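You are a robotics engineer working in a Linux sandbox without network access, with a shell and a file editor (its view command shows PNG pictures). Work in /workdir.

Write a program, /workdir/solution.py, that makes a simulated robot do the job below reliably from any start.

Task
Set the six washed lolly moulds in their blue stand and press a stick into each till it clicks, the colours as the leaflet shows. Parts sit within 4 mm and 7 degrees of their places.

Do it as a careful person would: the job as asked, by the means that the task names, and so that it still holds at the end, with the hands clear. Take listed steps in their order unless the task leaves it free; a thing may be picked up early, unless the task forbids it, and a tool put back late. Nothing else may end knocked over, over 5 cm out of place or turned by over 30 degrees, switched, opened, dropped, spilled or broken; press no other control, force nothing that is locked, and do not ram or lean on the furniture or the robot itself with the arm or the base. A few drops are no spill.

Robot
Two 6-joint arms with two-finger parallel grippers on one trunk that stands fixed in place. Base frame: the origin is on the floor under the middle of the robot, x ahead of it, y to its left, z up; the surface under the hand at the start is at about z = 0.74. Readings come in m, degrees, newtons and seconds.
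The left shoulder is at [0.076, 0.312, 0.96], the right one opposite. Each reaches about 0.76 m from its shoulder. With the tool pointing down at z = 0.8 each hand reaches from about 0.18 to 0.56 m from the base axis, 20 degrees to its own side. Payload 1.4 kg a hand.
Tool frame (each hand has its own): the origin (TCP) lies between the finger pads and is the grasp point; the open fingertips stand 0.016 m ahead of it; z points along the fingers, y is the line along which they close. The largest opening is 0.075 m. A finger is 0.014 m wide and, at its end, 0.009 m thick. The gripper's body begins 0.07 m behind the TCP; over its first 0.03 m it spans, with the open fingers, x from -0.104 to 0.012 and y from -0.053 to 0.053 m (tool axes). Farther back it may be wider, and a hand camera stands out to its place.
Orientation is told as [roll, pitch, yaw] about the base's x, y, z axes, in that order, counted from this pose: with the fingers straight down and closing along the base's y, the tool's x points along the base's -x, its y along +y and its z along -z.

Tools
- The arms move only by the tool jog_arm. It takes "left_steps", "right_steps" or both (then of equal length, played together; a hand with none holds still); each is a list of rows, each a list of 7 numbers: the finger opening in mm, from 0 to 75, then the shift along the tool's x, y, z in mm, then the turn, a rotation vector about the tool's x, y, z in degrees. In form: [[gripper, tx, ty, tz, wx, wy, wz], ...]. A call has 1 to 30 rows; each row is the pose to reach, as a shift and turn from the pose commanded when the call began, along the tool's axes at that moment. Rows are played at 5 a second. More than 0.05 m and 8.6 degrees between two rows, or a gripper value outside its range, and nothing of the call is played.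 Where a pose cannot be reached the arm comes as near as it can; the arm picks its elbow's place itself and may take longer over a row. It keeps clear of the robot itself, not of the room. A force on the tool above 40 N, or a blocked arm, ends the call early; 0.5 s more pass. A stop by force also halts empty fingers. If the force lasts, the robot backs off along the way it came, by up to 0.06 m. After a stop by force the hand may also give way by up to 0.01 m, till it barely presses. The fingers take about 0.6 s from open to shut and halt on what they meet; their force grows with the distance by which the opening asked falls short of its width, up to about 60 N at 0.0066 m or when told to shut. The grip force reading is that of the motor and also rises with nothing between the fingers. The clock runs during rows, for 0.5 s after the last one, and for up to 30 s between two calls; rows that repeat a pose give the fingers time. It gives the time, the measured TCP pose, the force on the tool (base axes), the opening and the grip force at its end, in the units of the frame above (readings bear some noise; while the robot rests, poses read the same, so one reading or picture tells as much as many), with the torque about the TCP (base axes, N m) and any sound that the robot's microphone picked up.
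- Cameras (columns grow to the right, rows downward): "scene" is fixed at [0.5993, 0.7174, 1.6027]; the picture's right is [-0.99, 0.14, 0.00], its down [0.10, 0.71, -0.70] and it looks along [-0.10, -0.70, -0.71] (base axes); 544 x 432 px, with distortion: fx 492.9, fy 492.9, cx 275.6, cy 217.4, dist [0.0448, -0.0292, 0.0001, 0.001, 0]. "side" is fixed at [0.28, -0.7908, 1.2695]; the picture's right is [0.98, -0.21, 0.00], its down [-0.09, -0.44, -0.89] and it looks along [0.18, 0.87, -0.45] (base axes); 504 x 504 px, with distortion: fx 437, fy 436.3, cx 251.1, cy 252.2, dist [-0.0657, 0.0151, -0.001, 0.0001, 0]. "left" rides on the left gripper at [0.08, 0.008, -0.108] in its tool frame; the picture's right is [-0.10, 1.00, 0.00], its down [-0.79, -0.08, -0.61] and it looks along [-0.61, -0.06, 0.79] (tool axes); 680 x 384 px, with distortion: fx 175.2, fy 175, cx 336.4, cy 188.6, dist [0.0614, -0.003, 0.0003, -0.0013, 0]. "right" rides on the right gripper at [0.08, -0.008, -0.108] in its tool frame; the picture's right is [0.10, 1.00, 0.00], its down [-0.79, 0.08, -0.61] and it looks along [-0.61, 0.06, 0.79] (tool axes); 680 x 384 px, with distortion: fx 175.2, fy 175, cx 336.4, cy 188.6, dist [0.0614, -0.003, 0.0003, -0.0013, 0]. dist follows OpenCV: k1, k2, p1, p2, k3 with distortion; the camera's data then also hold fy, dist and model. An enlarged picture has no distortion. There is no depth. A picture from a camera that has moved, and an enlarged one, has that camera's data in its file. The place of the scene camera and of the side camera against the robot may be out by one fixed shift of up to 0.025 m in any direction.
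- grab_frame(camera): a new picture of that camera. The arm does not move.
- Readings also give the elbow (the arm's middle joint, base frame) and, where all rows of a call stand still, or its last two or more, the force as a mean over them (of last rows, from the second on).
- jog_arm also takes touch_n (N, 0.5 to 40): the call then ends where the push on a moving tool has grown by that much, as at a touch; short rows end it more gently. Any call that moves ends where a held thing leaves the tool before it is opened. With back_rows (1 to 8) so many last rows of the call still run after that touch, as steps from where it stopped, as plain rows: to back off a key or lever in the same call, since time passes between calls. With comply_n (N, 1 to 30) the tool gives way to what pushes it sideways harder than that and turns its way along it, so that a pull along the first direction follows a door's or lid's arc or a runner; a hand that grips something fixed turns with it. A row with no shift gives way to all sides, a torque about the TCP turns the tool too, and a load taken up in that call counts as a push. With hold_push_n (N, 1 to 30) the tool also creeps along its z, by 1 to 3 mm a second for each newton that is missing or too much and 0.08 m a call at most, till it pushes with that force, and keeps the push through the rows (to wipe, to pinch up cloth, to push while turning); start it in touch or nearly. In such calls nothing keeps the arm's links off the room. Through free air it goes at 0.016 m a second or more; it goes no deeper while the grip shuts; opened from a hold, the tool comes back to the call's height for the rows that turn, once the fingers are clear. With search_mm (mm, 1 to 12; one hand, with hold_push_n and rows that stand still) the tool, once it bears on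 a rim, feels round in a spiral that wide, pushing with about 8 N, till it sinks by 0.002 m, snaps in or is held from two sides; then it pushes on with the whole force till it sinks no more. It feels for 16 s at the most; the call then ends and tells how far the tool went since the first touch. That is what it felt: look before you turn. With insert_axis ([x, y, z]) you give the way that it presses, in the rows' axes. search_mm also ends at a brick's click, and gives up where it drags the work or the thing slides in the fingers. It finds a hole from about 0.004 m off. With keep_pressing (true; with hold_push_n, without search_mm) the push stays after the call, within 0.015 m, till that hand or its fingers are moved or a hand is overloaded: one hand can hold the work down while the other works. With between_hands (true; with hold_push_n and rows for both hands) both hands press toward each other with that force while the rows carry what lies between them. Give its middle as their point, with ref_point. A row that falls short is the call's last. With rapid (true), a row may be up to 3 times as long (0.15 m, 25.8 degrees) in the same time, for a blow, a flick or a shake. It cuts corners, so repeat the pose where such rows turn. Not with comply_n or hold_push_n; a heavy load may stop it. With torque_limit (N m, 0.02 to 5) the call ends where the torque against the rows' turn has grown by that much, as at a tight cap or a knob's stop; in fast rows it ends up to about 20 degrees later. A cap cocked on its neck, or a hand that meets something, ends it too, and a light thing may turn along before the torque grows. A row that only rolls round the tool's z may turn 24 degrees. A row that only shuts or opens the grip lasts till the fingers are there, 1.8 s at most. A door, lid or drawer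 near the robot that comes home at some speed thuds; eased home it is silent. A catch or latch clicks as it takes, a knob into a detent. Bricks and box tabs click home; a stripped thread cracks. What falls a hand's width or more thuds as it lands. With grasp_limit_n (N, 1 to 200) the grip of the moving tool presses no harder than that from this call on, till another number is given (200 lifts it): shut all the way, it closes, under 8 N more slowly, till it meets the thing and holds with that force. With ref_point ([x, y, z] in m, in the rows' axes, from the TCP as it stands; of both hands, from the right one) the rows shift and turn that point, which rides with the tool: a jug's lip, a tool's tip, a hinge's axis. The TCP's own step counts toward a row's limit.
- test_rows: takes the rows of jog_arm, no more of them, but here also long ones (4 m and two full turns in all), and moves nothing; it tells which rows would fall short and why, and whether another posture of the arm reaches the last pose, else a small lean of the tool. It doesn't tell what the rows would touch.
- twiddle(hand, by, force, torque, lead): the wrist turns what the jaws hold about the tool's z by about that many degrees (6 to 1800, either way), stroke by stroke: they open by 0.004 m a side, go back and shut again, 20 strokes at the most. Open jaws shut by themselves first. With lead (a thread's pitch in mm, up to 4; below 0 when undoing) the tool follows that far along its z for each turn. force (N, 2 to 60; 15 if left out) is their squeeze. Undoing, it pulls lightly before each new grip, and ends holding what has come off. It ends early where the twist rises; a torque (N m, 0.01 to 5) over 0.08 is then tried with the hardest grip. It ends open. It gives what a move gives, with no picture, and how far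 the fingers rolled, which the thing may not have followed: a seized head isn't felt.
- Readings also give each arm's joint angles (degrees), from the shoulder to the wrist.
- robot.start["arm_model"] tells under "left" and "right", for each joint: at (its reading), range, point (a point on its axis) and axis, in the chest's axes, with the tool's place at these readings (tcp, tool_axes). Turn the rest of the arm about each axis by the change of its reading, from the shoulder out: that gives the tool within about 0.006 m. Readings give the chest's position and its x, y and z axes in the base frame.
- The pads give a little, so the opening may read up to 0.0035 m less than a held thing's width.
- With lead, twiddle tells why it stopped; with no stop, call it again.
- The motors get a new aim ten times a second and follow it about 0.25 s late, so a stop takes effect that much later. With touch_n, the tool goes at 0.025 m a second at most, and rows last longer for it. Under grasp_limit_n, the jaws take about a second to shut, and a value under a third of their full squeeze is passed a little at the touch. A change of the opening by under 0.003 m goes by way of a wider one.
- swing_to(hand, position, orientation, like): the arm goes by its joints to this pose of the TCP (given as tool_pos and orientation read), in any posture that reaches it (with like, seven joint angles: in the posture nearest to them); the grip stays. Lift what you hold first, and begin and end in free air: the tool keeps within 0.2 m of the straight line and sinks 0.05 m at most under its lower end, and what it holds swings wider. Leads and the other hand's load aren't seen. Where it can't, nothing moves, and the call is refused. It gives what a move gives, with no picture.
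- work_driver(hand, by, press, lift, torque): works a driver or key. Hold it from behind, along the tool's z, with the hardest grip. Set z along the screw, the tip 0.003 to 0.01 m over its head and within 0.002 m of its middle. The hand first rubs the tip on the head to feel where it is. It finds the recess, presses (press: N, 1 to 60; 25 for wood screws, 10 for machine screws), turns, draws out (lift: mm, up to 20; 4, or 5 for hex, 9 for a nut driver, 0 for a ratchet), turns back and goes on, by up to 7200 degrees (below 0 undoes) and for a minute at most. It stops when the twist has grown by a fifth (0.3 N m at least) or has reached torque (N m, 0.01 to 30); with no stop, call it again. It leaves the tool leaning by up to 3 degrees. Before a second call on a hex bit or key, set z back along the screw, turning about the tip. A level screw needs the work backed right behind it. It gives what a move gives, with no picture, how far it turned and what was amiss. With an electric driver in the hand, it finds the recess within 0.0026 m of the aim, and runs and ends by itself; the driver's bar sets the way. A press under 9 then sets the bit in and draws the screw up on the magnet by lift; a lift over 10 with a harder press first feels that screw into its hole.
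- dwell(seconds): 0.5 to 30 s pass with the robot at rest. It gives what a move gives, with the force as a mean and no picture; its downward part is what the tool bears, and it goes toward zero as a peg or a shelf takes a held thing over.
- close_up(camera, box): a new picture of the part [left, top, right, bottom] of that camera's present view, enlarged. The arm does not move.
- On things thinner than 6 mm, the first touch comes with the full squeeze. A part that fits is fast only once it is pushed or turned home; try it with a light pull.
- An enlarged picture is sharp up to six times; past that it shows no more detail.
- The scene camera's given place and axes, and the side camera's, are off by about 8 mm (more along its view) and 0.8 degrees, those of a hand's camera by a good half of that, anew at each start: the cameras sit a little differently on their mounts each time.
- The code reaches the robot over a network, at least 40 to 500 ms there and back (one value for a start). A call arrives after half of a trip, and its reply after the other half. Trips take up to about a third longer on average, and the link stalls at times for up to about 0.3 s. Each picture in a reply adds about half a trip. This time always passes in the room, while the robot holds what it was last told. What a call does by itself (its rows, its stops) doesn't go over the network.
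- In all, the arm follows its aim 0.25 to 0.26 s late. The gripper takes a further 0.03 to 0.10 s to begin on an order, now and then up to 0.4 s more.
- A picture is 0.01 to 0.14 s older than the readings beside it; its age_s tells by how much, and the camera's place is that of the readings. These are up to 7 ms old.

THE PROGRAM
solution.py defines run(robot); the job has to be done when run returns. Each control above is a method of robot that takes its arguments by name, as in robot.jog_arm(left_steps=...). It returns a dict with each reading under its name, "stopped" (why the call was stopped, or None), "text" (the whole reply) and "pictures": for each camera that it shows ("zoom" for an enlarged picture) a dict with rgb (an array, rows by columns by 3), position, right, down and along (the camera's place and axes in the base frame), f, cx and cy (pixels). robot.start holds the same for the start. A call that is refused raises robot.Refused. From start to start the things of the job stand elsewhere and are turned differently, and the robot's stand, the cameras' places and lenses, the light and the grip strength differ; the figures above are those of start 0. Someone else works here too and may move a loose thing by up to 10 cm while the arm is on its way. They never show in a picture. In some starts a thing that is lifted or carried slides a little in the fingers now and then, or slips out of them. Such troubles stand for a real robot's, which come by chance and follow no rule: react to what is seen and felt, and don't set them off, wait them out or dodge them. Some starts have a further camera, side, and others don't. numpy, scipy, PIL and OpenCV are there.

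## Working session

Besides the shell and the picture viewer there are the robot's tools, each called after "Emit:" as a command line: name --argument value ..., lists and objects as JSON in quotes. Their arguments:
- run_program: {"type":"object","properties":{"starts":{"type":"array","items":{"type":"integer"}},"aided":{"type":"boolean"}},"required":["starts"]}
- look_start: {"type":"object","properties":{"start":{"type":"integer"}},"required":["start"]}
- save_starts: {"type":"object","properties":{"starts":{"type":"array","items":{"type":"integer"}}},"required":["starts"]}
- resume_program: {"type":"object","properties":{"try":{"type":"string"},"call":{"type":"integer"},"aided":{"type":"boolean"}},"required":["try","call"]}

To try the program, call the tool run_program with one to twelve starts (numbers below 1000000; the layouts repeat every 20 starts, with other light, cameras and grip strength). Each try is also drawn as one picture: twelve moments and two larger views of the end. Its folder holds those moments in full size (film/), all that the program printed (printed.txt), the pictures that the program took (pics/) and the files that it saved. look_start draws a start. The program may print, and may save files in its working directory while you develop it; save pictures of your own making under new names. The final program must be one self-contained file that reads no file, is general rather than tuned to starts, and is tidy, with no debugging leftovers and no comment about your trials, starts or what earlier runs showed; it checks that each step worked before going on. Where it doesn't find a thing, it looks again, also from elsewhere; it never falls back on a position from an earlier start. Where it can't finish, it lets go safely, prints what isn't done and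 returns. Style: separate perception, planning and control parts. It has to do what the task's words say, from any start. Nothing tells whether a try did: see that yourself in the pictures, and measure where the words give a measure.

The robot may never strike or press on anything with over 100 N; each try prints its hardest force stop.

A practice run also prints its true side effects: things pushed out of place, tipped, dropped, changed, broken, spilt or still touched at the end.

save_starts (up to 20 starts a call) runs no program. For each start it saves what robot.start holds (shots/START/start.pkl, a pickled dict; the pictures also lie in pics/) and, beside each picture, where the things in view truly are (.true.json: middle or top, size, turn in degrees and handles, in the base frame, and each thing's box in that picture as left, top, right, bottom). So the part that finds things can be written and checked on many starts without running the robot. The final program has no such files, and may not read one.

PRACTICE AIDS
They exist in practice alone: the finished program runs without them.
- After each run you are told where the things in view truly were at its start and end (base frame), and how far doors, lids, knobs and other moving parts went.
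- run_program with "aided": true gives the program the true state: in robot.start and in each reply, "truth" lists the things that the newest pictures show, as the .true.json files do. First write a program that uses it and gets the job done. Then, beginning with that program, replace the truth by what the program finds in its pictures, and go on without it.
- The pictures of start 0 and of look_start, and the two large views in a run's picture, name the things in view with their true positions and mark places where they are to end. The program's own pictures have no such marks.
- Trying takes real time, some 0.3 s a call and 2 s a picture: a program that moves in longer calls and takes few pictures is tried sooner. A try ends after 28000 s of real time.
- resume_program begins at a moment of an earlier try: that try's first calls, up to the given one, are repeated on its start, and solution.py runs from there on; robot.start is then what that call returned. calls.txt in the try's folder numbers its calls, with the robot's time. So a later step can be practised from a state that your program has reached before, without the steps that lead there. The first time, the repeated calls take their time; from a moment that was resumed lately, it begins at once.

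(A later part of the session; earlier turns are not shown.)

```bash
cd /workdir && ls -la . src dev runs | head -120 && cat dev/build.sh dev/x_drop.py dev/wrap.py
```

```text
.:
total 128
drwxr-xr-x 10 agent agent  4096 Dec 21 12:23 .
drwxr-xr-x 22 root  root   4096 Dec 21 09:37 ..
-rw-r--r--  1 agent agent     0 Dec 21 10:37 .bashrc
drwxr-xr-x  2 agent agent  4096 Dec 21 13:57 dev
drwxr-xr-x  2 agent agent  4096 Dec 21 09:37 pics
drwxr-xr-x 44 agent agent  4096 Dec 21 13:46 runs
drwxr-xr-x 22 agent agent  4096 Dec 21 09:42 shots
-rw-r--r--  1 agent agent 89989 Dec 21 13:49 solution.py
drwxr-xr-x  2 agent agent  4096 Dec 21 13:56 src
drwxr-xr-x  2 agent agent  4096 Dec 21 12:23 src_008
drwxr-xr-x  3 agent agent  4096 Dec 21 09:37 start0
drwxr-xr-x  2 agent agent  4096 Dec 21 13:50 view

dev:
total 160
drwxr-xr-x  2 agent agent 4096 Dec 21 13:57 .
drwxr-xr-x 10 agent agent 4096 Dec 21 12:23 ..
-rw-r--r--  1 agent agent  626 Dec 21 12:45 at.py
-rw-r--r--  1 agent agent 2156 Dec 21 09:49 base.py
-rwxr-xr-x  1 agent agent  498 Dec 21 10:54 build.sh
-rw-r--r--  1 agent agent 1504 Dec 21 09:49 e1.py
-rw-r--r--  1 agent agent  823 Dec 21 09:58 e2.py
-rw-r--r--  1 agent agent  406 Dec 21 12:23 ed.py
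-rw-r--r--  1 agent agent 2138 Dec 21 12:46 fake.py
-rw-r--r--  1 agent agent 1457 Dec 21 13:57 fake2.py
-rw-r--r--  1 agent agent 6182 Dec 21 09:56 fit0.py
-rw-r--r--  1 agent agent 1186 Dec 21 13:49 fp.py
-rw-r--r--  1 agent agent 1085 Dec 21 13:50 fpall.py
-rw-r--r--  1 agent agent  892 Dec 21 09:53 g1.py
-rw-r--r--  1 agent agent  122 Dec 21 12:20 g10.py
-rw-r--r--  1 agent agent  860 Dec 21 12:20 g11.py
-rw-r--r--  1 agent agent 1776 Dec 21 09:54 g2.py
-rw-r--r--  1 agent agent 2414 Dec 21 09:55 g3.py
-rw-r--r--  1 agent agent  905 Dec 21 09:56 g4.py
-rw-r--r--  1 agent agent 2057 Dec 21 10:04 g5.py
-rw-r--r--  1 agent agent 1441 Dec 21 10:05 g6.py
-rw-r--r--  1 agent agent 2612 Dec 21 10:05 g7.py
-rw-r--r--  1 agent agent  429 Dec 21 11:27 g8.py
-rw-r--r--  1 agent agent 1177 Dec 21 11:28 g9.py
-rw-r--r--  1 agent agent 2814 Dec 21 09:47 kin.py
-rw-r--r--  1 agent agent  664 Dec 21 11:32 lib.py
-rw-r--r--  1 agent agent  879 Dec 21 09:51 mos.py
-rw-r--r--  1 agent agent 2059 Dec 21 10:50 prof.py
-rwxr-xr-x  1 agent agent  212 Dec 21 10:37 py
-rw-r--r--  1 agent agent 3215 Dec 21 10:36 replay.py
-rw-r--r--  1 agent agent 2123 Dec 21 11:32 show.py
-rw-r--r--  1 agent agent 1123 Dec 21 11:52 stats.py
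-rw-r--r--  1 agent agent 1018 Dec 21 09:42 sum.py
-rw-r--r--  1 agent agent 1940 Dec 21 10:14 t1.py
-rw-r--r--  1 agent agent  652 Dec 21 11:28 tr.py
-rw-r--r--  1 agent agent 3064 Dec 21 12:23 wrap.py
-rw-r--r--  1 agent agent  643 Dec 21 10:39 x1.py
-rw-r--r--  1 agent agent 1659 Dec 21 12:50 x_drop.py
-rw-r--r--  1 agent agent 2021 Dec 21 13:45 x_settle.py

runs:
total 176
drwxr-xr-x 44 agent agent 4096 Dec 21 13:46 .
drwxr-xr-x 10 agent agent 4096 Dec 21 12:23 ..
drwxr-xr-x  4 agent agent 4096 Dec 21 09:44 002_start4
drwxr-xr-x  4 agent agent 4096 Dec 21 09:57 003_start4
drwxr-xr-x  4 agent agent 4096 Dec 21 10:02 004_start1
drwxr-xr-x  4 agent agent 4096 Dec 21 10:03 004_start11
drwxr-xr-x  4 agent agent 4096 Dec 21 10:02 004_start4
drwxr-xr-x  4 agent agent 4096 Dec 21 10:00 004_start7
drwxr-xr-x  4 agent agent 4096 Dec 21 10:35 005_start4
drwxr-xr-x  4 agent agent 4096 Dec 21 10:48 006_start4
drwxr-xr-x  4 agent agent 4096 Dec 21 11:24 007_start0
drwxr-xr-x  4 agent agent 4096 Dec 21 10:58 007_start1
drwxr-xr-x  4 agent agent 4096 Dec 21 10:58 007_start2
drwxr-xr-x  4 agent agent 4096 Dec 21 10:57 007_start3
drwxr-xr-x  4 agent agent 4096 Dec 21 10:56 007_start5
drwxr-xr-x  4 agent agent 4096 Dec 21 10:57 007_start6
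drwxr-xr-x  4 agent agent 4096 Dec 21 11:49 008_start0
drwxr-xr-x  4 agent agent 4096 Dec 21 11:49 008_start1
drwxr-xr-x  4 agent agent 4096 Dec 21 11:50 008_start2
drwxr-xr-x  4 agent agent 4096 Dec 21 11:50 008_start3
drwxr-xr-x  4 agent agent 4096 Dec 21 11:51 008_start5
drwxr-xr-x  4 agent agent 4096 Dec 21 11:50 008_start6
drwxr-xr-x  4 agent agent 4096 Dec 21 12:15 009_start10
drwxr-xr-x  4 agent agent 4096 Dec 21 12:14 009_start11
drwxr-xr-x  4 agent agent 4096 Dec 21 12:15 009_start12
drwxr-xr-x  4 agent agent 4096 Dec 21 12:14 009_start13
drwxr-xr-x  4 agent agent 4096 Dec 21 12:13 009_start14
drwxr-xr-x  4 agent agent 4096 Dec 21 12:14 009_start15
drwxr-xr-x  4 agent agent 4096 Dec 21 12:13 009_start16
drwxr-xr-x  4 agent agent 4096 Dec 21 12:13 009_start17
drwxr-xr-x  4 agent agent 4096 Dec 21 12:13 009_start18
drwxr-xr-x  4 agent agent 4096 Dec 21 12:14 009_start7
drwxr-xr-x  4 agent agent 4096 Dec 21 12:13 009_start8
drwxr-xr-x  4 agent agent 4096 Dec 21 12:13 009_start9
drwxr-xr-x  4 agent agent 4096 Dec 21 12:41 010_start0
drwxr-xr-x  4 agent agent 4096 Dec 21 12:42 010_start14
drwxr-xr-x  4 agent agent 4096 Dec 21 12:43 010_start2
drwxr-xr-x  4 agent agent 4096 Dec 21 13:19 011_start1
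drwxr-xr-x  4 agent agent 4096 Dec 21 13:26 011_start19
drwxr-xr-x  4 agent agent 4096 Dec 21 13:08 011_start3
drwxr-xr-x  4 agent agent 4096 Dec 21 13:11 011_start4
drwxr-xr-x  4 agent agent 4096 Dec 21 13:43 012_start1
drwxr-xr-x  4 agent agent 4096 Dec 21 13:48 013_start1
drwxr-xr-x  4 agent agent 4096 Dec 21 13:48 013_start5

src:
total 104
drwxr-xr-x  2 agent agent  4096 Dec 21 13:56 .
drwxr-xr-x 10 agent agent  4096 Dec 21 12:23 ..
-rw-r--r--  1 agent agent 20862 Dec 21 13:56 1_geometry.py
-rw-r--r--  1 agent agent 19721 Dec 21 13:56 2_perception.py
-rw-r--r--  1 agent agent 16187 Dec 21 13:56 3_planning.py
-rw-r--r--  1 agent agent  8802 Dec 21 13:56 4_control.py
-rw-r--r--  1 agent agent 22401 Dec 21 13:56 5_job.py
#!/bin/bash
# build.sh [extra dev files...] ; no args -> final file
cd /workdir
python3 - "$@" <<'P'
import sys,glob
parts=[open(f).read().strip('\n') for f in sorted(glob.glob('src/[1-5]*.py'))]+[open(f).read().strip('\n') for f in sys.argv[1:]]
src='\n\n\n'.join(parts)+'\n'
if not sys.argv[1:]: src=''.join(l for l in src.splitlines(True) if '# DEV' not in l).replace('\n\n\n\n\n','\n\n\n')
compile(src,'solution.py','exec'); open('solution.py','w').write(src); print(src.count('\n'),'lines')
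P
# ---- dev only: open the fingers now and then while carrying, to practise the recovery
import random as _rnd, zlib as _zl
_DROP_P = {'mould': 0.012, 'stick': 0.022}
_DROP_MAX = {'mould': 2, 'stick': 2}
_drops = {'mould': 0, 'stick': 0}
_play = Arm.play
class _Tap:
    def __init__(s, robot, k, w): s.r, s.k, s.w, s.Refused = robot, k, w, robot.Refused
    def jog_arm(s, **kw):
        key = [n for n in kw if n.endswith('_steps')][0]
        rows = [list(r) for r in kw[key][:s.k + 1]]
        rows[-1][0] = s.w
        rows += [list(rows[-1]), list(rows[-1]), [0] + rows[-1][1:], [0] + rows[-1][1:], [0] + rows[-1][1:], [0] + rows[-1][1:]]
        r = dict(s.r.jog_arm(**{key: rows[-30:]})); r['stopped'] = r['stopped'] or 'the held thing left the tool (test)'
        return r
def _dplay(self, readings, **options):
    if not hasattr(Arm, '_rng'): Arm._rng = _rnd.Random(_zl.crc32(self.lens['rgb'].tobytes()) + SALT)
    if self.part and not self.partner.part and self.opening == 0 and not options and len(readings) > 2 and self.width > EMPTY and not self.part.hole is not None:
        n = self.part.kind.name
        hits = [k for k in range(min(len(readings), 22)) if Arm._rng.random() < _DROP_P[n]]
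        if hits and _drops[n] < _DROP_MAX[n]:
            _drops[n] += 1; robot = self.robot; self.robot = _Tap(robot, hits[0], min(75, self.width / MM + 14))
            try: r = _play(self, readings)
            finally: self.robot = robot
            print(f"TEST DROP {self.part.name} by {self.side} at {self.tool[:3, 3]} row {hits[0]}/{len(readings)}")
            return r
    return _play(self, readings, **options)
Arm.play = _dplay
SALT = 0

# ---- dev only: log calls
import pickle as _pk, traceback as _tb, time as _tm
_run = run
class _Log:
    def __init__(s, robot):
        s._r = robot; s.start = robot.start; s.Refused = robot.Refused; s.log = [('start', {}, s._pack(robot.start))]
    def _pack(s, r):
        r = dict(r)
        if 'pictures' in r:
            r['pictures'] = {c: dict(p, rgb=cv2.imencode('.png', p['rgb'])[1]) for c, p in r['pictures'].items()}
        return r
    def __getattr__(s, name):
        def call(**k):
            try: r = getattr(s._r, name)(**k)
            except s.Refused as e:
                s.log.append((name, k, {'refused': str(e)})); raise
            s.log.append((name, k, s._pack(r))); return r
        return call
_fits, _views, _R = [], {}, []
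def _name(shape):
    for n, s in (('stand', STAND), ('mould', MOULD.shape), ('stick', STICK.shape), ('mouldtop', TOPS[MOULD]), ('sticktop', TOPS[STICK])):
        if shape is s: return n
    if isinstance(shape, StandOutline): return ('standoutline', shape.open_holes, shape.walls)
    if isinstance(shape, FingerOutline): return ('fingers', shape.width)
    if isinstance(shape, Lathe): return ('lathe', shape.profile / MM)
    return ('hull', shape.corners)
_locate, _init, _find = locate, View.__init__, find_parts
def locate(view, shape, colour, guess, sigma, screens=(), span=9 * MM):
    k = dict(span=span); f = _locate(view, shape, colour, guess, sigma, screens, **k)
    _fits.append(dict(i=view._i, shape=_name(shape), colour=colour, guess=guess.copy(), sigma=sigma, k=k, screens=[(_name(b.shape), b.pose.copy()) for b in screens], pose=f.pose.copy(), support=f.support, seen=f.seen))
    return f
_ls = locate_stand
def locate_stand(view, guess, doubt, open_holes=HOLES, screens=(), span=9 * MM):
    f = _ls(view, guess, doubt, open_holes, screens, span); _fits[-1].update(shape=('standoutline', open_holes, False), pose=f.pose.copy(), support=f.support, seen=f.seen)
    return f
def find_parts(view, kind, colour, floors, screens, *a):
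    parts = _find(view, kind, colour, floors, screens, *a); sc = [(_name(b.shape), b.pose.copy()) for b in screens]
    _views[view._i].setdefault('find', []).append((kind.name, colour, floors, sc))
    for p in parts: _fits.append(dict(i=view._i, shape=_name(p.seen_shape), colour=colour, guess=None, screens=sc, pose=p.pose.copy(), support=9, seen=9))
    return parts
def _vinit(s, picture, camera, gains, own_hand=()):
    _init(s, picture, camera, gains, own_hand); s._i = len(_R[0].log) - 1
    _views[s._i] = dict(camera=camera.copy(), gains=gains, own_hand=own_hand)
View.__init__ = _vinit
_print = print
def print(*a):
    with open('trace.txt', 'a') as f: _print(f"[{len(_R[0].log) - 1}]", *a, file=f)
    if len(a) == 1: _print(f"[{len(_R[0].log) - 1}]", *a)
def run(robot):
    np.set_printoptions(precision=3, suppress=True, linewidth=200)
    r = _Log(robot); _R.append(r)
    try: _run(r)
    except Exception: print(_tb.format_exc())
    finally: _pk.dump(r.log, open('log.pkl', 'wb')); _pk.dump((_views, _fits), open('fits.pkl', 'wb'))
```

```bash
cd /workdir && cat src/1_geometry.py && wc -l src/*
```

```text
"""Set six lolly moulds in their stand and press a stick into each, coloured as the leaflet shows.

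Both arms are calibrated against the stand through their hand cameras. Every part is located
by fitting its outline in a hand picture just before it is gripped and before it is put in.
A mould that lies on its side is picked by one hand and passed to the other, which holds it upright.

Lengths are in metres. A pose is a 4x4 matrix in the base frame. A part's own z axis points up
when the part is in its place, and its origin is the face on which it then rests.
"""
from dataclasses import dataclass
from functools import lru_cache
from itertools import combinations, product

import cv2
import numpy as np
from scipy.spatial import ConvexHull
from scipy.spatial.transform import Rotation

# ======================================================================================
# Geometry
# ======================================================================================

MM = 1e-3
DEG = np.pi / 180
UP = np.array([0.0, 0.0, 1.0])
TOOL_DOWN = np.diag([-1.0, 1.0, -1.0])


def unit(v):
    v = np.asarray(v, float)
    return v / np.maximum(np.linalg.norm(v, axis=-1, keepdims=True), 1e-12)


def turn(rotvec):
    return Rotation.from_rotvec(rotvec).as_matrix()


def pose(rot=np.eye(3), pos=(0.0, 0.0, 0.0)):
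    out = np.eye(4)
    out[:3, :3], out[:3, 3] = rot, pos
    return out


def inverse(T):
    return np.linalg.inv(T)


def place(T, points):
    """The points, given in the frame of T (one pose or a stack), in the frame around it."""
    moved = np.asarray(points, float) @ np.swapaxes(T[..., :3, :3], -1, -2)
    return moved + (T[..., None, :3, 3] if T.ndim > 2 else T[:3, 3])


def shifted(T, offset):
    out = T.copy()
    out[..., :3, 3] += offset
    return out


def twisted(T, step):
    """T shifted by step[:3] and turned about its own origin by step[3:], in base axes."""
    return pose(turn(step[3:]) @ T[:3, :3], T[:3, 3] + step[:3])


def gap(A, B):
    """The shift and turn that twisted() needs to take A to B; works on stacks as well."""
    rot = B[..., :3, :3] @ np.swapaxes(A[..., :3, :3], -1, -2)
    return np.concatenate([B[..., :3, 3] - A[..., :3, 3], Rotation.from_matrix(rot).as_rotvec()], -1)


def angle(a, b):
    return np.arccos(np.clip(unit(a) @ unit(b), -1, 1))


def within(A, B, distance, tilt):
    """Whether two poses agree in their origins and their z axes."""
    return np.linalg.norm(A[:3, 3] - B[:3, 3]) < distance and angle(A[:3, 2], B[:3, 2]) < tilt


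def swung(azimuth, tilt):
    """A rotation that leans the down direction by tilt (degrees) toward the azimuth."""
    return turn(azimuth * DEG * UP) @ turn([0, -tilt * DEG, 0])


def aim(azimuth, tilt):
    """The tool's axes when it leans by tilt from straight down toward the azimuth."""
    return swung(azimuth, tilt) @ TOOL_DOWN


def aligned(T, axis):
    """T turned the shortest way so that its z lies along the axis."""
    return twisted(T, np.r_[0, 0, 0, unit(np.cross(T[:3, 2], axis)) * angle(T[:3, 2], axis)])


def squared(T):
    """The same axis as T, with its x in the upright plane through that axis."""
    axis = T[:3, 2]
    return pose(swung(np.arctan2(-axis[1], -axis[0]) / DEG, angle(axis, UP) / DEG), T[:3, 3])


def grid(*axes):
    return np.array(list(product(*axes)), float)


def steps(limit, step):
    return np.arange(-round(limit / step), round(limit / step) + 1) * step


def segment(a, b, spacing):
    """Evenly spread points between a and b, without the ends."""
    count = max(1, round(np.linalg.norm(b - a) / spacing))
    return a + ((np.arange(count) + 0.5) / count)[:, None] * (b - a)


def circle(radius, height, spacing):
    """Points of a circle round the z axis, and their radial directions."""
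    around = np.linspace(0, 2 * np.pi, max(12, round(2 * np.pi * radius / spacing)), endpoint=False)
    radial = np.c_[np.cos(around), np.sin(around), 0 * around]
    return radius * radial + height * UP, radial


def edge_normals(eye, points, tangents, outward):
    """Normals of the planes through the eye and the edges, on their outward side."""
    normals = unit(np.cross(tangents, points - eye))
    return normals * np.sign(np.sum(normals * outward, -1, keepdims=True))


class Lathe:
    """A solid of revolution about z, from a profile of (height, radius) in millimetres."""

    def __init__(self, profile):
        self.profile = np.array(profile, float) * MM
        self.low, self.high = self.profile[0, 0], self.profile[-1, 0]
        self.cones = [(a, b) for a, b in zip(self.profile, self.profile[1:]) if b[0] > a[0]]
        self.border = np.vstack([(self.low, 0), self.profile, (self.high, 0)])
        widest = self.profile[:, 1].max()
        self.corners = np.vstack([circle(1.04 * widest, s, 1)[0] for s in (self.low, self.high)])
        levels = np.arange(self.low, self.high, 8 * MM)
        rings = list(self.profile) + [(s, self.radius(s)) for s in levels]
        self.skin = np.vstack([circle(r, s, 9 * MM)[0] for s, r in rings])

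    def above(self, height):
        """The piece of this solid over a height."""
        return Lathe(self.profile[self.profile[:, 0] >= height][1:] / MM)

    def radius(self, height):
        return np.interp(height, *self.profile.T)

    def distance(self, points):
        flat = np.stack([points[..., 2], np.hypot(points[..., 0], points[..., 1])], -1)
        nearest = np.inf
        for a, b in zip(self.border, self.border[1:]):
            along = np.clip((flat - a) @ (b - a) / ((b - a) @ (b - a)), 0, 1)
            nearest = np.minimum(nearest, np.linalg.norm(flat - a - along[..., None] * (b - a), axis=-1))
        inside = (flat[..., 0] > self.low) & (flat[..., 0] < self.high) & (flat[..., 1] < self.radius(flat[..., 0]))
        return np.where(inside, -nearest, nearest)

    def blocks(self, eye, points, far=1.0, margin=0.0):
        """Whether each ray from the eye meets the solid within far times the way to its point."""
        ray = points - eye
        rise = np.where(np.abs(ray[:, 2]) < 1e-9, 1e-9, ray[:, 2])
        hit = np.zeros(len(points), bool)
        for (s0, r0), (s1, r1) in self.cones:
            slope = (r1 - r0) / (s1 - s0)
            ends = (s0 - margin - eye[2]) / rise, (s1 + margin - eye[2]) / rise
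            first, last = np.maximum(np.minimum(*ends), 0), np.minimum(np.maximum(*ends), far)
            radius, growth = r0 + margin + slope * (eye[2] - s0), slope * ray[:, 2]
            a = ray[:, 0] ** 2 + ray[:, 1] ** 2 - growth ** 2
            b = ray[:, :2] @ eye[:2] - radius * growth
            c = eye[:2] @ eye[:2] - radius ** 2
            t = np.array([first, last, np.clip(-b / np.maximum(a, 1e-12), first, last)])
            hit |= (last > first) & ((a * t * t + 2 * b * t + c).min(0) < 0)
        return hit

    def outline(self, eye, spacing):
        """Points of the silhouette as seen from the eye, with their edge normals."""
        points, tangents, outward = [], [], []
        bearing, away = np.arctan2(eye[1], eye[0]), max(np.hypot(eye[0], eye[1]), 1e-6)
        for ((s0, r0), (s1, r1)), side in product(self.cones, (1, -1)):
            slope = (r1 - r0) / (s1 - s0)
            around = bearing + side * np.arccos(np.clip((r0 + slope * (eye[2] - s0)) / away, -1, 1))
            radial = np.array([np.cos(around), np.sin(around), 0])
            line = segment(r0 * radial + s0 * UP, r1 * radial + s1 * UP, spacing)
            points.append(line)
            tangents.append(np.tile(slope * radial + UP, (len(line), 1)))
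            outward.append(np.tile(radial, (len(line), 1)))
        for before, corner, after in zip(self.border, self.border[1:], self.border[2:]):
            bulge = unit(corner - before) + unit(corner - after)
            ring, radial = circle(corner[1], corner[0], spacing)
            points.append(ring)
            tangents.append(np.cross(UP, radial))
            outward.append(bulge[0] * UP + bulge[1] * radial)
        points, tangents, outward = map(np.vstack, (points, tangents, outward))
        free = ~self.blocks(eye, points, 10.0, -0.02 * MM)
        return points[free], edge_normals(eye, points[free], tangents[free], outward[free])


class Hull:
    """The convex solid round some corner points."""

    def __init__(self, corners, spacing=15 * MM):
        hull = ConvexHull(corners)
        self.corners = hull.points[hull.vertices]
        self.planes = np.unique(hull.equations.round(6), axis=0)
        skin = [self.corners]
        for triangle in hull.points[hull.simplices]:
            n = int(np.linalg.norm(triangle - np.roll(triangle, 1, 0), axis=1).max() / spacing * 1.5) + 1
            skin.append(np.array([(i, j, n - i - j) for i in range(n + 1) for j in range(n + 1 - i)]) @ triangle / n)
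        skin = np.vstack(skin)
        spread = np.unique(np.round(skin / spacing), axis=0, return_index=True)[1]
        self.skin = np.vstack([self.corners, skin[spread]])

    def distance(self, points):
        return (points @ self.planes[:, :3].T + self.planes[:, 3]).max(-1)

    def blocks(self, eye, points, far=1.0, margin=0.0):
        """Whether each ray from the eye meets the solid within far times the way to its point."""
        rate = (points - eye) @ self.planes[:, :3].T
        rate = np.where(np.abs(rate) < 1e-9, 1e-9, rate)
        t = (margin - self.planes[:, 3] - self.planes[:, :3] @ eye) / rate
        return np.where(rate < 0, t, 0).max(1, initial=0) < np.where(rate > 0, t, far).min(1, initial=far)


# The stand is a box whose top has two rows of three holes. Its origin is the middle of the top.
STAND_TOP = MM * np.array([(74, 108, 0), (-74, 108, 0), (-74, -108, 0), (74, -108, 0)])
STAND_HEIGHT = 66 * MM
STAND = Hull(np.vstack([STAND_TOP, STAND_TOP - STAND_HEIGHT * UP]))
HOLES = MM * grid((36, -36), (68, 0, -68), (0,))
HOLE_RADIUS = 17.6 * MM


class StandOutline:
    """The rims of the stand's top and of its open holes; with walls, the rest of its silhouette too."""

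    def __init__(self, open_holes=HOLES, walls=False):
        self.open_holes, self.walls = open_holes, walls

    def outline(self, eye, spacing):
        points, tangents, outward = [], [], []
        drop = STAND_HEIGHT * UP
        for a, b in zip(STAND_TOP, np.roll(STAND_TOP, 1, 0)):
            out = unit(a + b)
            walls = [(a, a - drop, np.sign(a)), (a - drop, b - drop, out - UP)] if self.walls else []
            for start, end, side in [(a, b, out)] + walls:
                line = segment(start, end, 1.5 * spacing)
                line = line[(line[:, 2] == 0) | ~STAND.blocks(eye, line, 10.0, -0.1 * MM)]
                points.append(line)
                tangents.append(np.tile(end - start, (len(line), 1)))
                outward.append(np.tile(side, (len(line), 1)))
        ring, radial = circle(HOLE_RADIUS, 0, spacing)
        for hole in self.open_holes:
            points.append(hole + ring)
            tangents.append(np.cross(UP, radial))
            outward.append(-radial)
        points, tangents, outward = map(np.vstack, (points, tangents, outward))
        return points, edge_normals(eye, points, tangents, outward)


class FingerOutline:
    """The edges of both fingers that the hand's own camera sees against the room, in the tool frame."""

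    EDGE = MM * np.array([(-49.6, 2.2, -32.9), (-7, -0.3, 12.8), (6.3, 0, 15.9), (6.9, 2.6, 15.6),
                          (6.8, 7.6, -11.5), (6.6, 24.4, -51.6)])
    OUTWARD = np.array([(0, -1, 0), (0, -1, 0), (1, 0, 1), (0, 1, 0), (0, 1, 0)], float)
    DENSITY = (0.4, 1, 4, 1, 0.5)

    def __init__(self, width):
        self.width = width

    def outline(self, eye, spacing):
        points, tangents, outward = [], [], []
        for side in (1, -1):
            mirror = np.array([1, side, 1])
            edge = (self.EDGE + (0, self.width / 2, 0)) * mirror
            for a, b, out, density in zip(edge, edge[1:], self.OUTWARD * mirror, self.DENSITY):
                line = segment(a, b, spacing / density)
                points.append(line)
                tangents.append(np.tile(b - a, (len(line), 1)))
                outward.append(np.tile(out, (len(line), 1)))
        points, tangents, outward = map(np.vstack, (points, tangents, outward))
        return points, edge_normals(eye, points, tangents, outward)


FINGER = MM * np.array([(7, 0, 16), (-7, 0, 14), (7, 4, 16), (-7, 4, 14), (7, 9, 0), (7, 26, -52), (7, 26, -70),
                        (7, 0, -70), (-84, 0, -70), (-84, 14, -70)])
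PALM = [Hull(MM * grid((-104, 12), (-53, 53), (-70, -100))),
        Hull(np.vstack([circle(38 * MM, z * MM, 30 * MM)[0] - (44 * MM, 0, 0) for z in (-100, -150)]), 25 * MM),
        Hull(np.vstack([circle(70 * MM, z * MM, 50 * MM)[0] - (44 * MM, 0, 0) for z in (-150, -270)]), 35 * MM),
        Hull(MM * np.vstack([grid((68, 98), (-22, 22), (-96, -126)), grid((-10,), (-8, 8), (-120, -140))]))]


@lru_cache(None)
def fingers(opening_mm):
    finger = FINGER + (0, opening_mm * MM / 2, 0)
    return [Hull(finger, 7 * MM), Hull(finger * (1, -1, 1), 7 * MM)]


def hand_bodies(opening, tool=np.eye(4)):
    """Fingers, palm, wrist and camera of a hand at this pose."""
    return [Body(shape, tool) for shape in fingers(round(opening / MM)) + PALM]


@dataclass(frozen=True, eq=False)
class Kind:
    """A sort of part: its shape, the heights at which it is gripped, and the tilts at which it may rest."""
    name: str
    shape: Lathe
    head: float
    shanks: tuple
    rest_tilts: tuple


MOULD = Kind("mould", Lathe([(-56, 11), (-54, 13.15), (0, 16.3), (0, 21.5), (3, 21.5), (3, 16.5), (29, 18)]),
             head=21 * MM, shanks=(-24 * MM, -45 * MM), rest_tilts=(0, 86, 180))
STICK = Kind("stick", Lathe([(-56, 1.5), (-53, 2.75), (-6, 2.75), (-6, 12.4), (-3, 14), (0, 14), (0, 22), (0.5, 22.45),
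                             (2.5, 22.45), (2.5, 6.75), (33.2, 6.75), (35.2, 7.65), (38.7, 7.65), (40, 6.8)]),
             head=21 * MM, shanks=(-30 * MM, -45 * MM), rest_tilts=(0, 70, 112))
TOPS = {kind: kind.shape.above(0) for kind in (MOULD, STICK)}
RIM_HEIGHT = MOULD.shape.high
SURFACE_HEIGHT = 0.745


@dataclass(eq=False)
class Body:
    shape: object
    pose: np.ndarray


@dataclass(eq=False)
class Part:
    """A mould or a stick. It may stand in a rack or in one of the stand's holes; done means home for good."""
    kind: Kind
    colour: str
    pose: np.ndarray
    hole: int = None
    racked: bool = False
    done: bool = False
    setbacks: int = 0

    @property
    def shape(self):
        return self.kind.shape

    @property
    def seen_shape(self):
        """The shape without the foot, where a rack or a hole hides that."""
        return TOPS[self.kind] if self.racked or self.hole is not None else self.shape

    @property
    def name(self):
        return f"{self.colour} {self.kind.name}"


def cloud(bodies):
    return np.vstack([np.empty((0, 3))] + [place(body.pose, body.shape.skin) for body in bodies])


class Chain:
    """One arm's kinematics: as its motors read it and, once calibrated, as it truly stands.

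    The calibration holds six joint offsets, six joint sags, the shift and tilt of the arm's foot,
    and a turn of the tool.
    """

    PRIOR = np.r_[np.zeros(6), 0, 0.012, 0.022, 0.105, 0.03, 0, np.zeros(9)]
    SPREAD = np.r_[DEG * np.array([4, 0.6, 0.6, 2.5, 2.5, 2.5]), 1e-4, 0.01, 0.02, 0.03, 0.015, 1e-4,
                   [30 * MM] * 3, [0.5 * DEG] * 6]
    LIMIT_MARGIN = DEG * np.array([(3, 3), (3, 3), (24, 3), (3, 3), (6, 6), (4, 4)])

    def __init__(self, start, side):
        model = start["arm_model"][side]
        chest = pose(np.array(start["chest axes"]).T, start["chest position"])
        self.used = [i for i, axis in enumerate(model["axis"]) if np.linalg.norm(axis) > 0.5]
        self.home = DEG * np.array(model["at"])[self.used]
        self.limits = DEG * np.array(model["range"])[self.used]
        self.points = place(chest, np.array(model["point"])[self.used])
        self.axes = unit(np.array(model["axis"])[self.used] @ chest[:3, :3].T)
        self.twists = np.zeros((6, 4, 4))
        self.twists[:, :3, :3] = np.cross(np.eye(3), self.axes[:, None])
        self.twists[:, :3, 3] = np.cross(self.points, self.axes)
        self.tool = chest @ pose(Rotation.from_matrix(np.array(model["tool_axes"]).T).as_matrix(), model["tcp"])
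        self.unlearn()

    def unlearn(self):
        self.calibration, self.sightings = self.PRIOR.copy(), []

    def read(self, q):
        """The tool's poses by the motors, with a point and the axis of each joint, for a stack of angles."""
        turned = (q - self.home)[..., None, None]
        links = np.eye(4) + np.sin(turned) * self.twists + (1 - np.cos(turned)) * (self.twists @ self.twists)
        for j in range(1, 6):
            links[:, j] = links[:, j - 1] @ links[:, j]
        points = np.einsum("njab,jb->nja", links[..., :3, :3], self.points) + links[..., :3, 3]
        return links[:, 5] @ self.tool, points, np.einsum("njab,jb->nja", links[..., :3, :3], self.axes)

    def true(self, q, calibration=None):
        """As read(), but where the tool truly is."""
        c = self.calibration if calibration is None else calibration
        tool, points, axes = self.read(q)
        weight = place(tool, [(-44 * MM, 0, -130 * MM)])
        levers = np.sum(np.cross(weight - points, -UP) * axes, -1)
        tool, points, axes = self.read(q + c[:6] + c[6:12] * levers)
        tilt = turn(c[15:18])
        foot = pose(tilt, self.points[0] - tilt @ self.points[0] + c[12:15])
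        return foot @ tool @ pose(turn(c[18:21])), points, axes

    def joints_at(self, reading, q):
        """The joint angles near q that give exactly this read pose."""
        return self._descend(self.read, reading[None], q[None], self.limits + (-0.1, 0.1), 4)[0][0]

    def solve(self, goals, spare=1.0):
        """Joint angles for a stack of true poses, and which are in reach with some of the margin to spare."""
        wrist = place(goals, [(-44 * MM, 0, -200 * MM)])[:, 0] - self.points[0]
        at_home = place(self.tool, (-44 * MM, 0, -200 * MM)) - self.points[0]
        swing = np.arctan2(wrist[:, 1], wrist[:, 0]) - np.arctan2(at_home[1], at_home[0])
        q = np.tile(DEG * np.array([0, 25, 95, 25, 90, 0]), (len(goals), 1))
        q[:, 0] = self.home[0] + swing * np.sign(self.axes[0, 2])
        return self._descend(self.true, goals, q, self.limits + spare * self.LIMIT_MARGIN * (1, -1), 30)

    @staticmethod
    def _descend(forward, goals, q, limits, rounds):
        q, weights = q.copy(), np.array([1, 1, 1, 0.2, 0.2, 0.2])
        left, misses = np.arange(len(q)), np.full(len(q), np.inf)
        for _ in range(rounds):
            tool, points, axes = forward(q[left])
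            error = gap(tool, goals[left]) * weights
            J = np.concatenate([np.cross(axes, tool[:, None, :3, 3] - points), axes], -1) * weights
            step = np.linalg.solve(J @ np.swapaxes(J, 1, 2) + 2e-5 * np.eye(6), J @ error[..., None])[..., 0]
            step /= np.maximum(1, np.abs(step).max(1, keepdims=True) / 0.4)
            q[left] = np.clip(q[left] + step, *limits.T)
            before, misses[left] = misses[left], np.linalg.norm(error, axis=1)
            left = left[(misses[left] > 0.1 * MM) & (misses[left] < 0.97 * before)]
            if not len(left):
                break
        return q, misses < 0.3 * MM

    def ease(self, q):
        """From 0 to 1, how far each posture of a stack keeps from the joints' limits."""
        slack = np.minimum(q - self.limits[:, 0] - self.LIMIT_MARGIN[:, 0],
                           self.limits[:, 1] - self.LIMIT_MARGIN[:, 1] - q)
        return np.clip(slack.min(-1) / (15 * DEG), 0, 1)

    def bearing(self, point):
        """The azimuth of a point, in degrees, from the arm's foot."""
        return np.arctan2(point[..., 1] - self.points[0, 1], point[..., 0] - self.points[0, 0]) / DEG

    def learn(self, q, tool, covariance):
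        """Refit the calibration, given that the tool was seen at this true pose with these angles."""
        play = np.diag(np.r_[[0.5 * MM] * 3, [0.13 * DEG] * 3] ** 2)
        self.sightings.append((q, tool, np.linalg.inv(np.linalg.cholesky(covariance + play))))
        qs, tools, whiten = map(np.array, zip(*self.sightings))

        def misfit(c):
            return (whiten @ gap(tools, self.true(qs, c)[0])[..., None])[..., 0]

        for _ in range(4):
            c = self.calibration
            r = misfit(c)
            trust = np.repeat(1 / np.sqrt(1 + np.sum(r ** 2, 1) / 30), 6)
            J = np.array([(misfit(c + 1e-2 * d) - r).ravel() / 1e-2 for d in np.diag(self.SPREAD)]).T
            A = np.vstack([J * trust[:, None], np.eye(len(c))])
            b = np.r_[r.ravel() * trust, (c - self.PRIOR) / self.SPREAD]
            self.calibration = c - self.SPREAD * np.linalg.lstsq(A, b, rcond=None)[0]


  465 src/1_geometry.py
  388 src/2_perception.py
  332 src/3_planning.py
  183 src/4_control.py
  495 src/5_job.py
 1863 total
```

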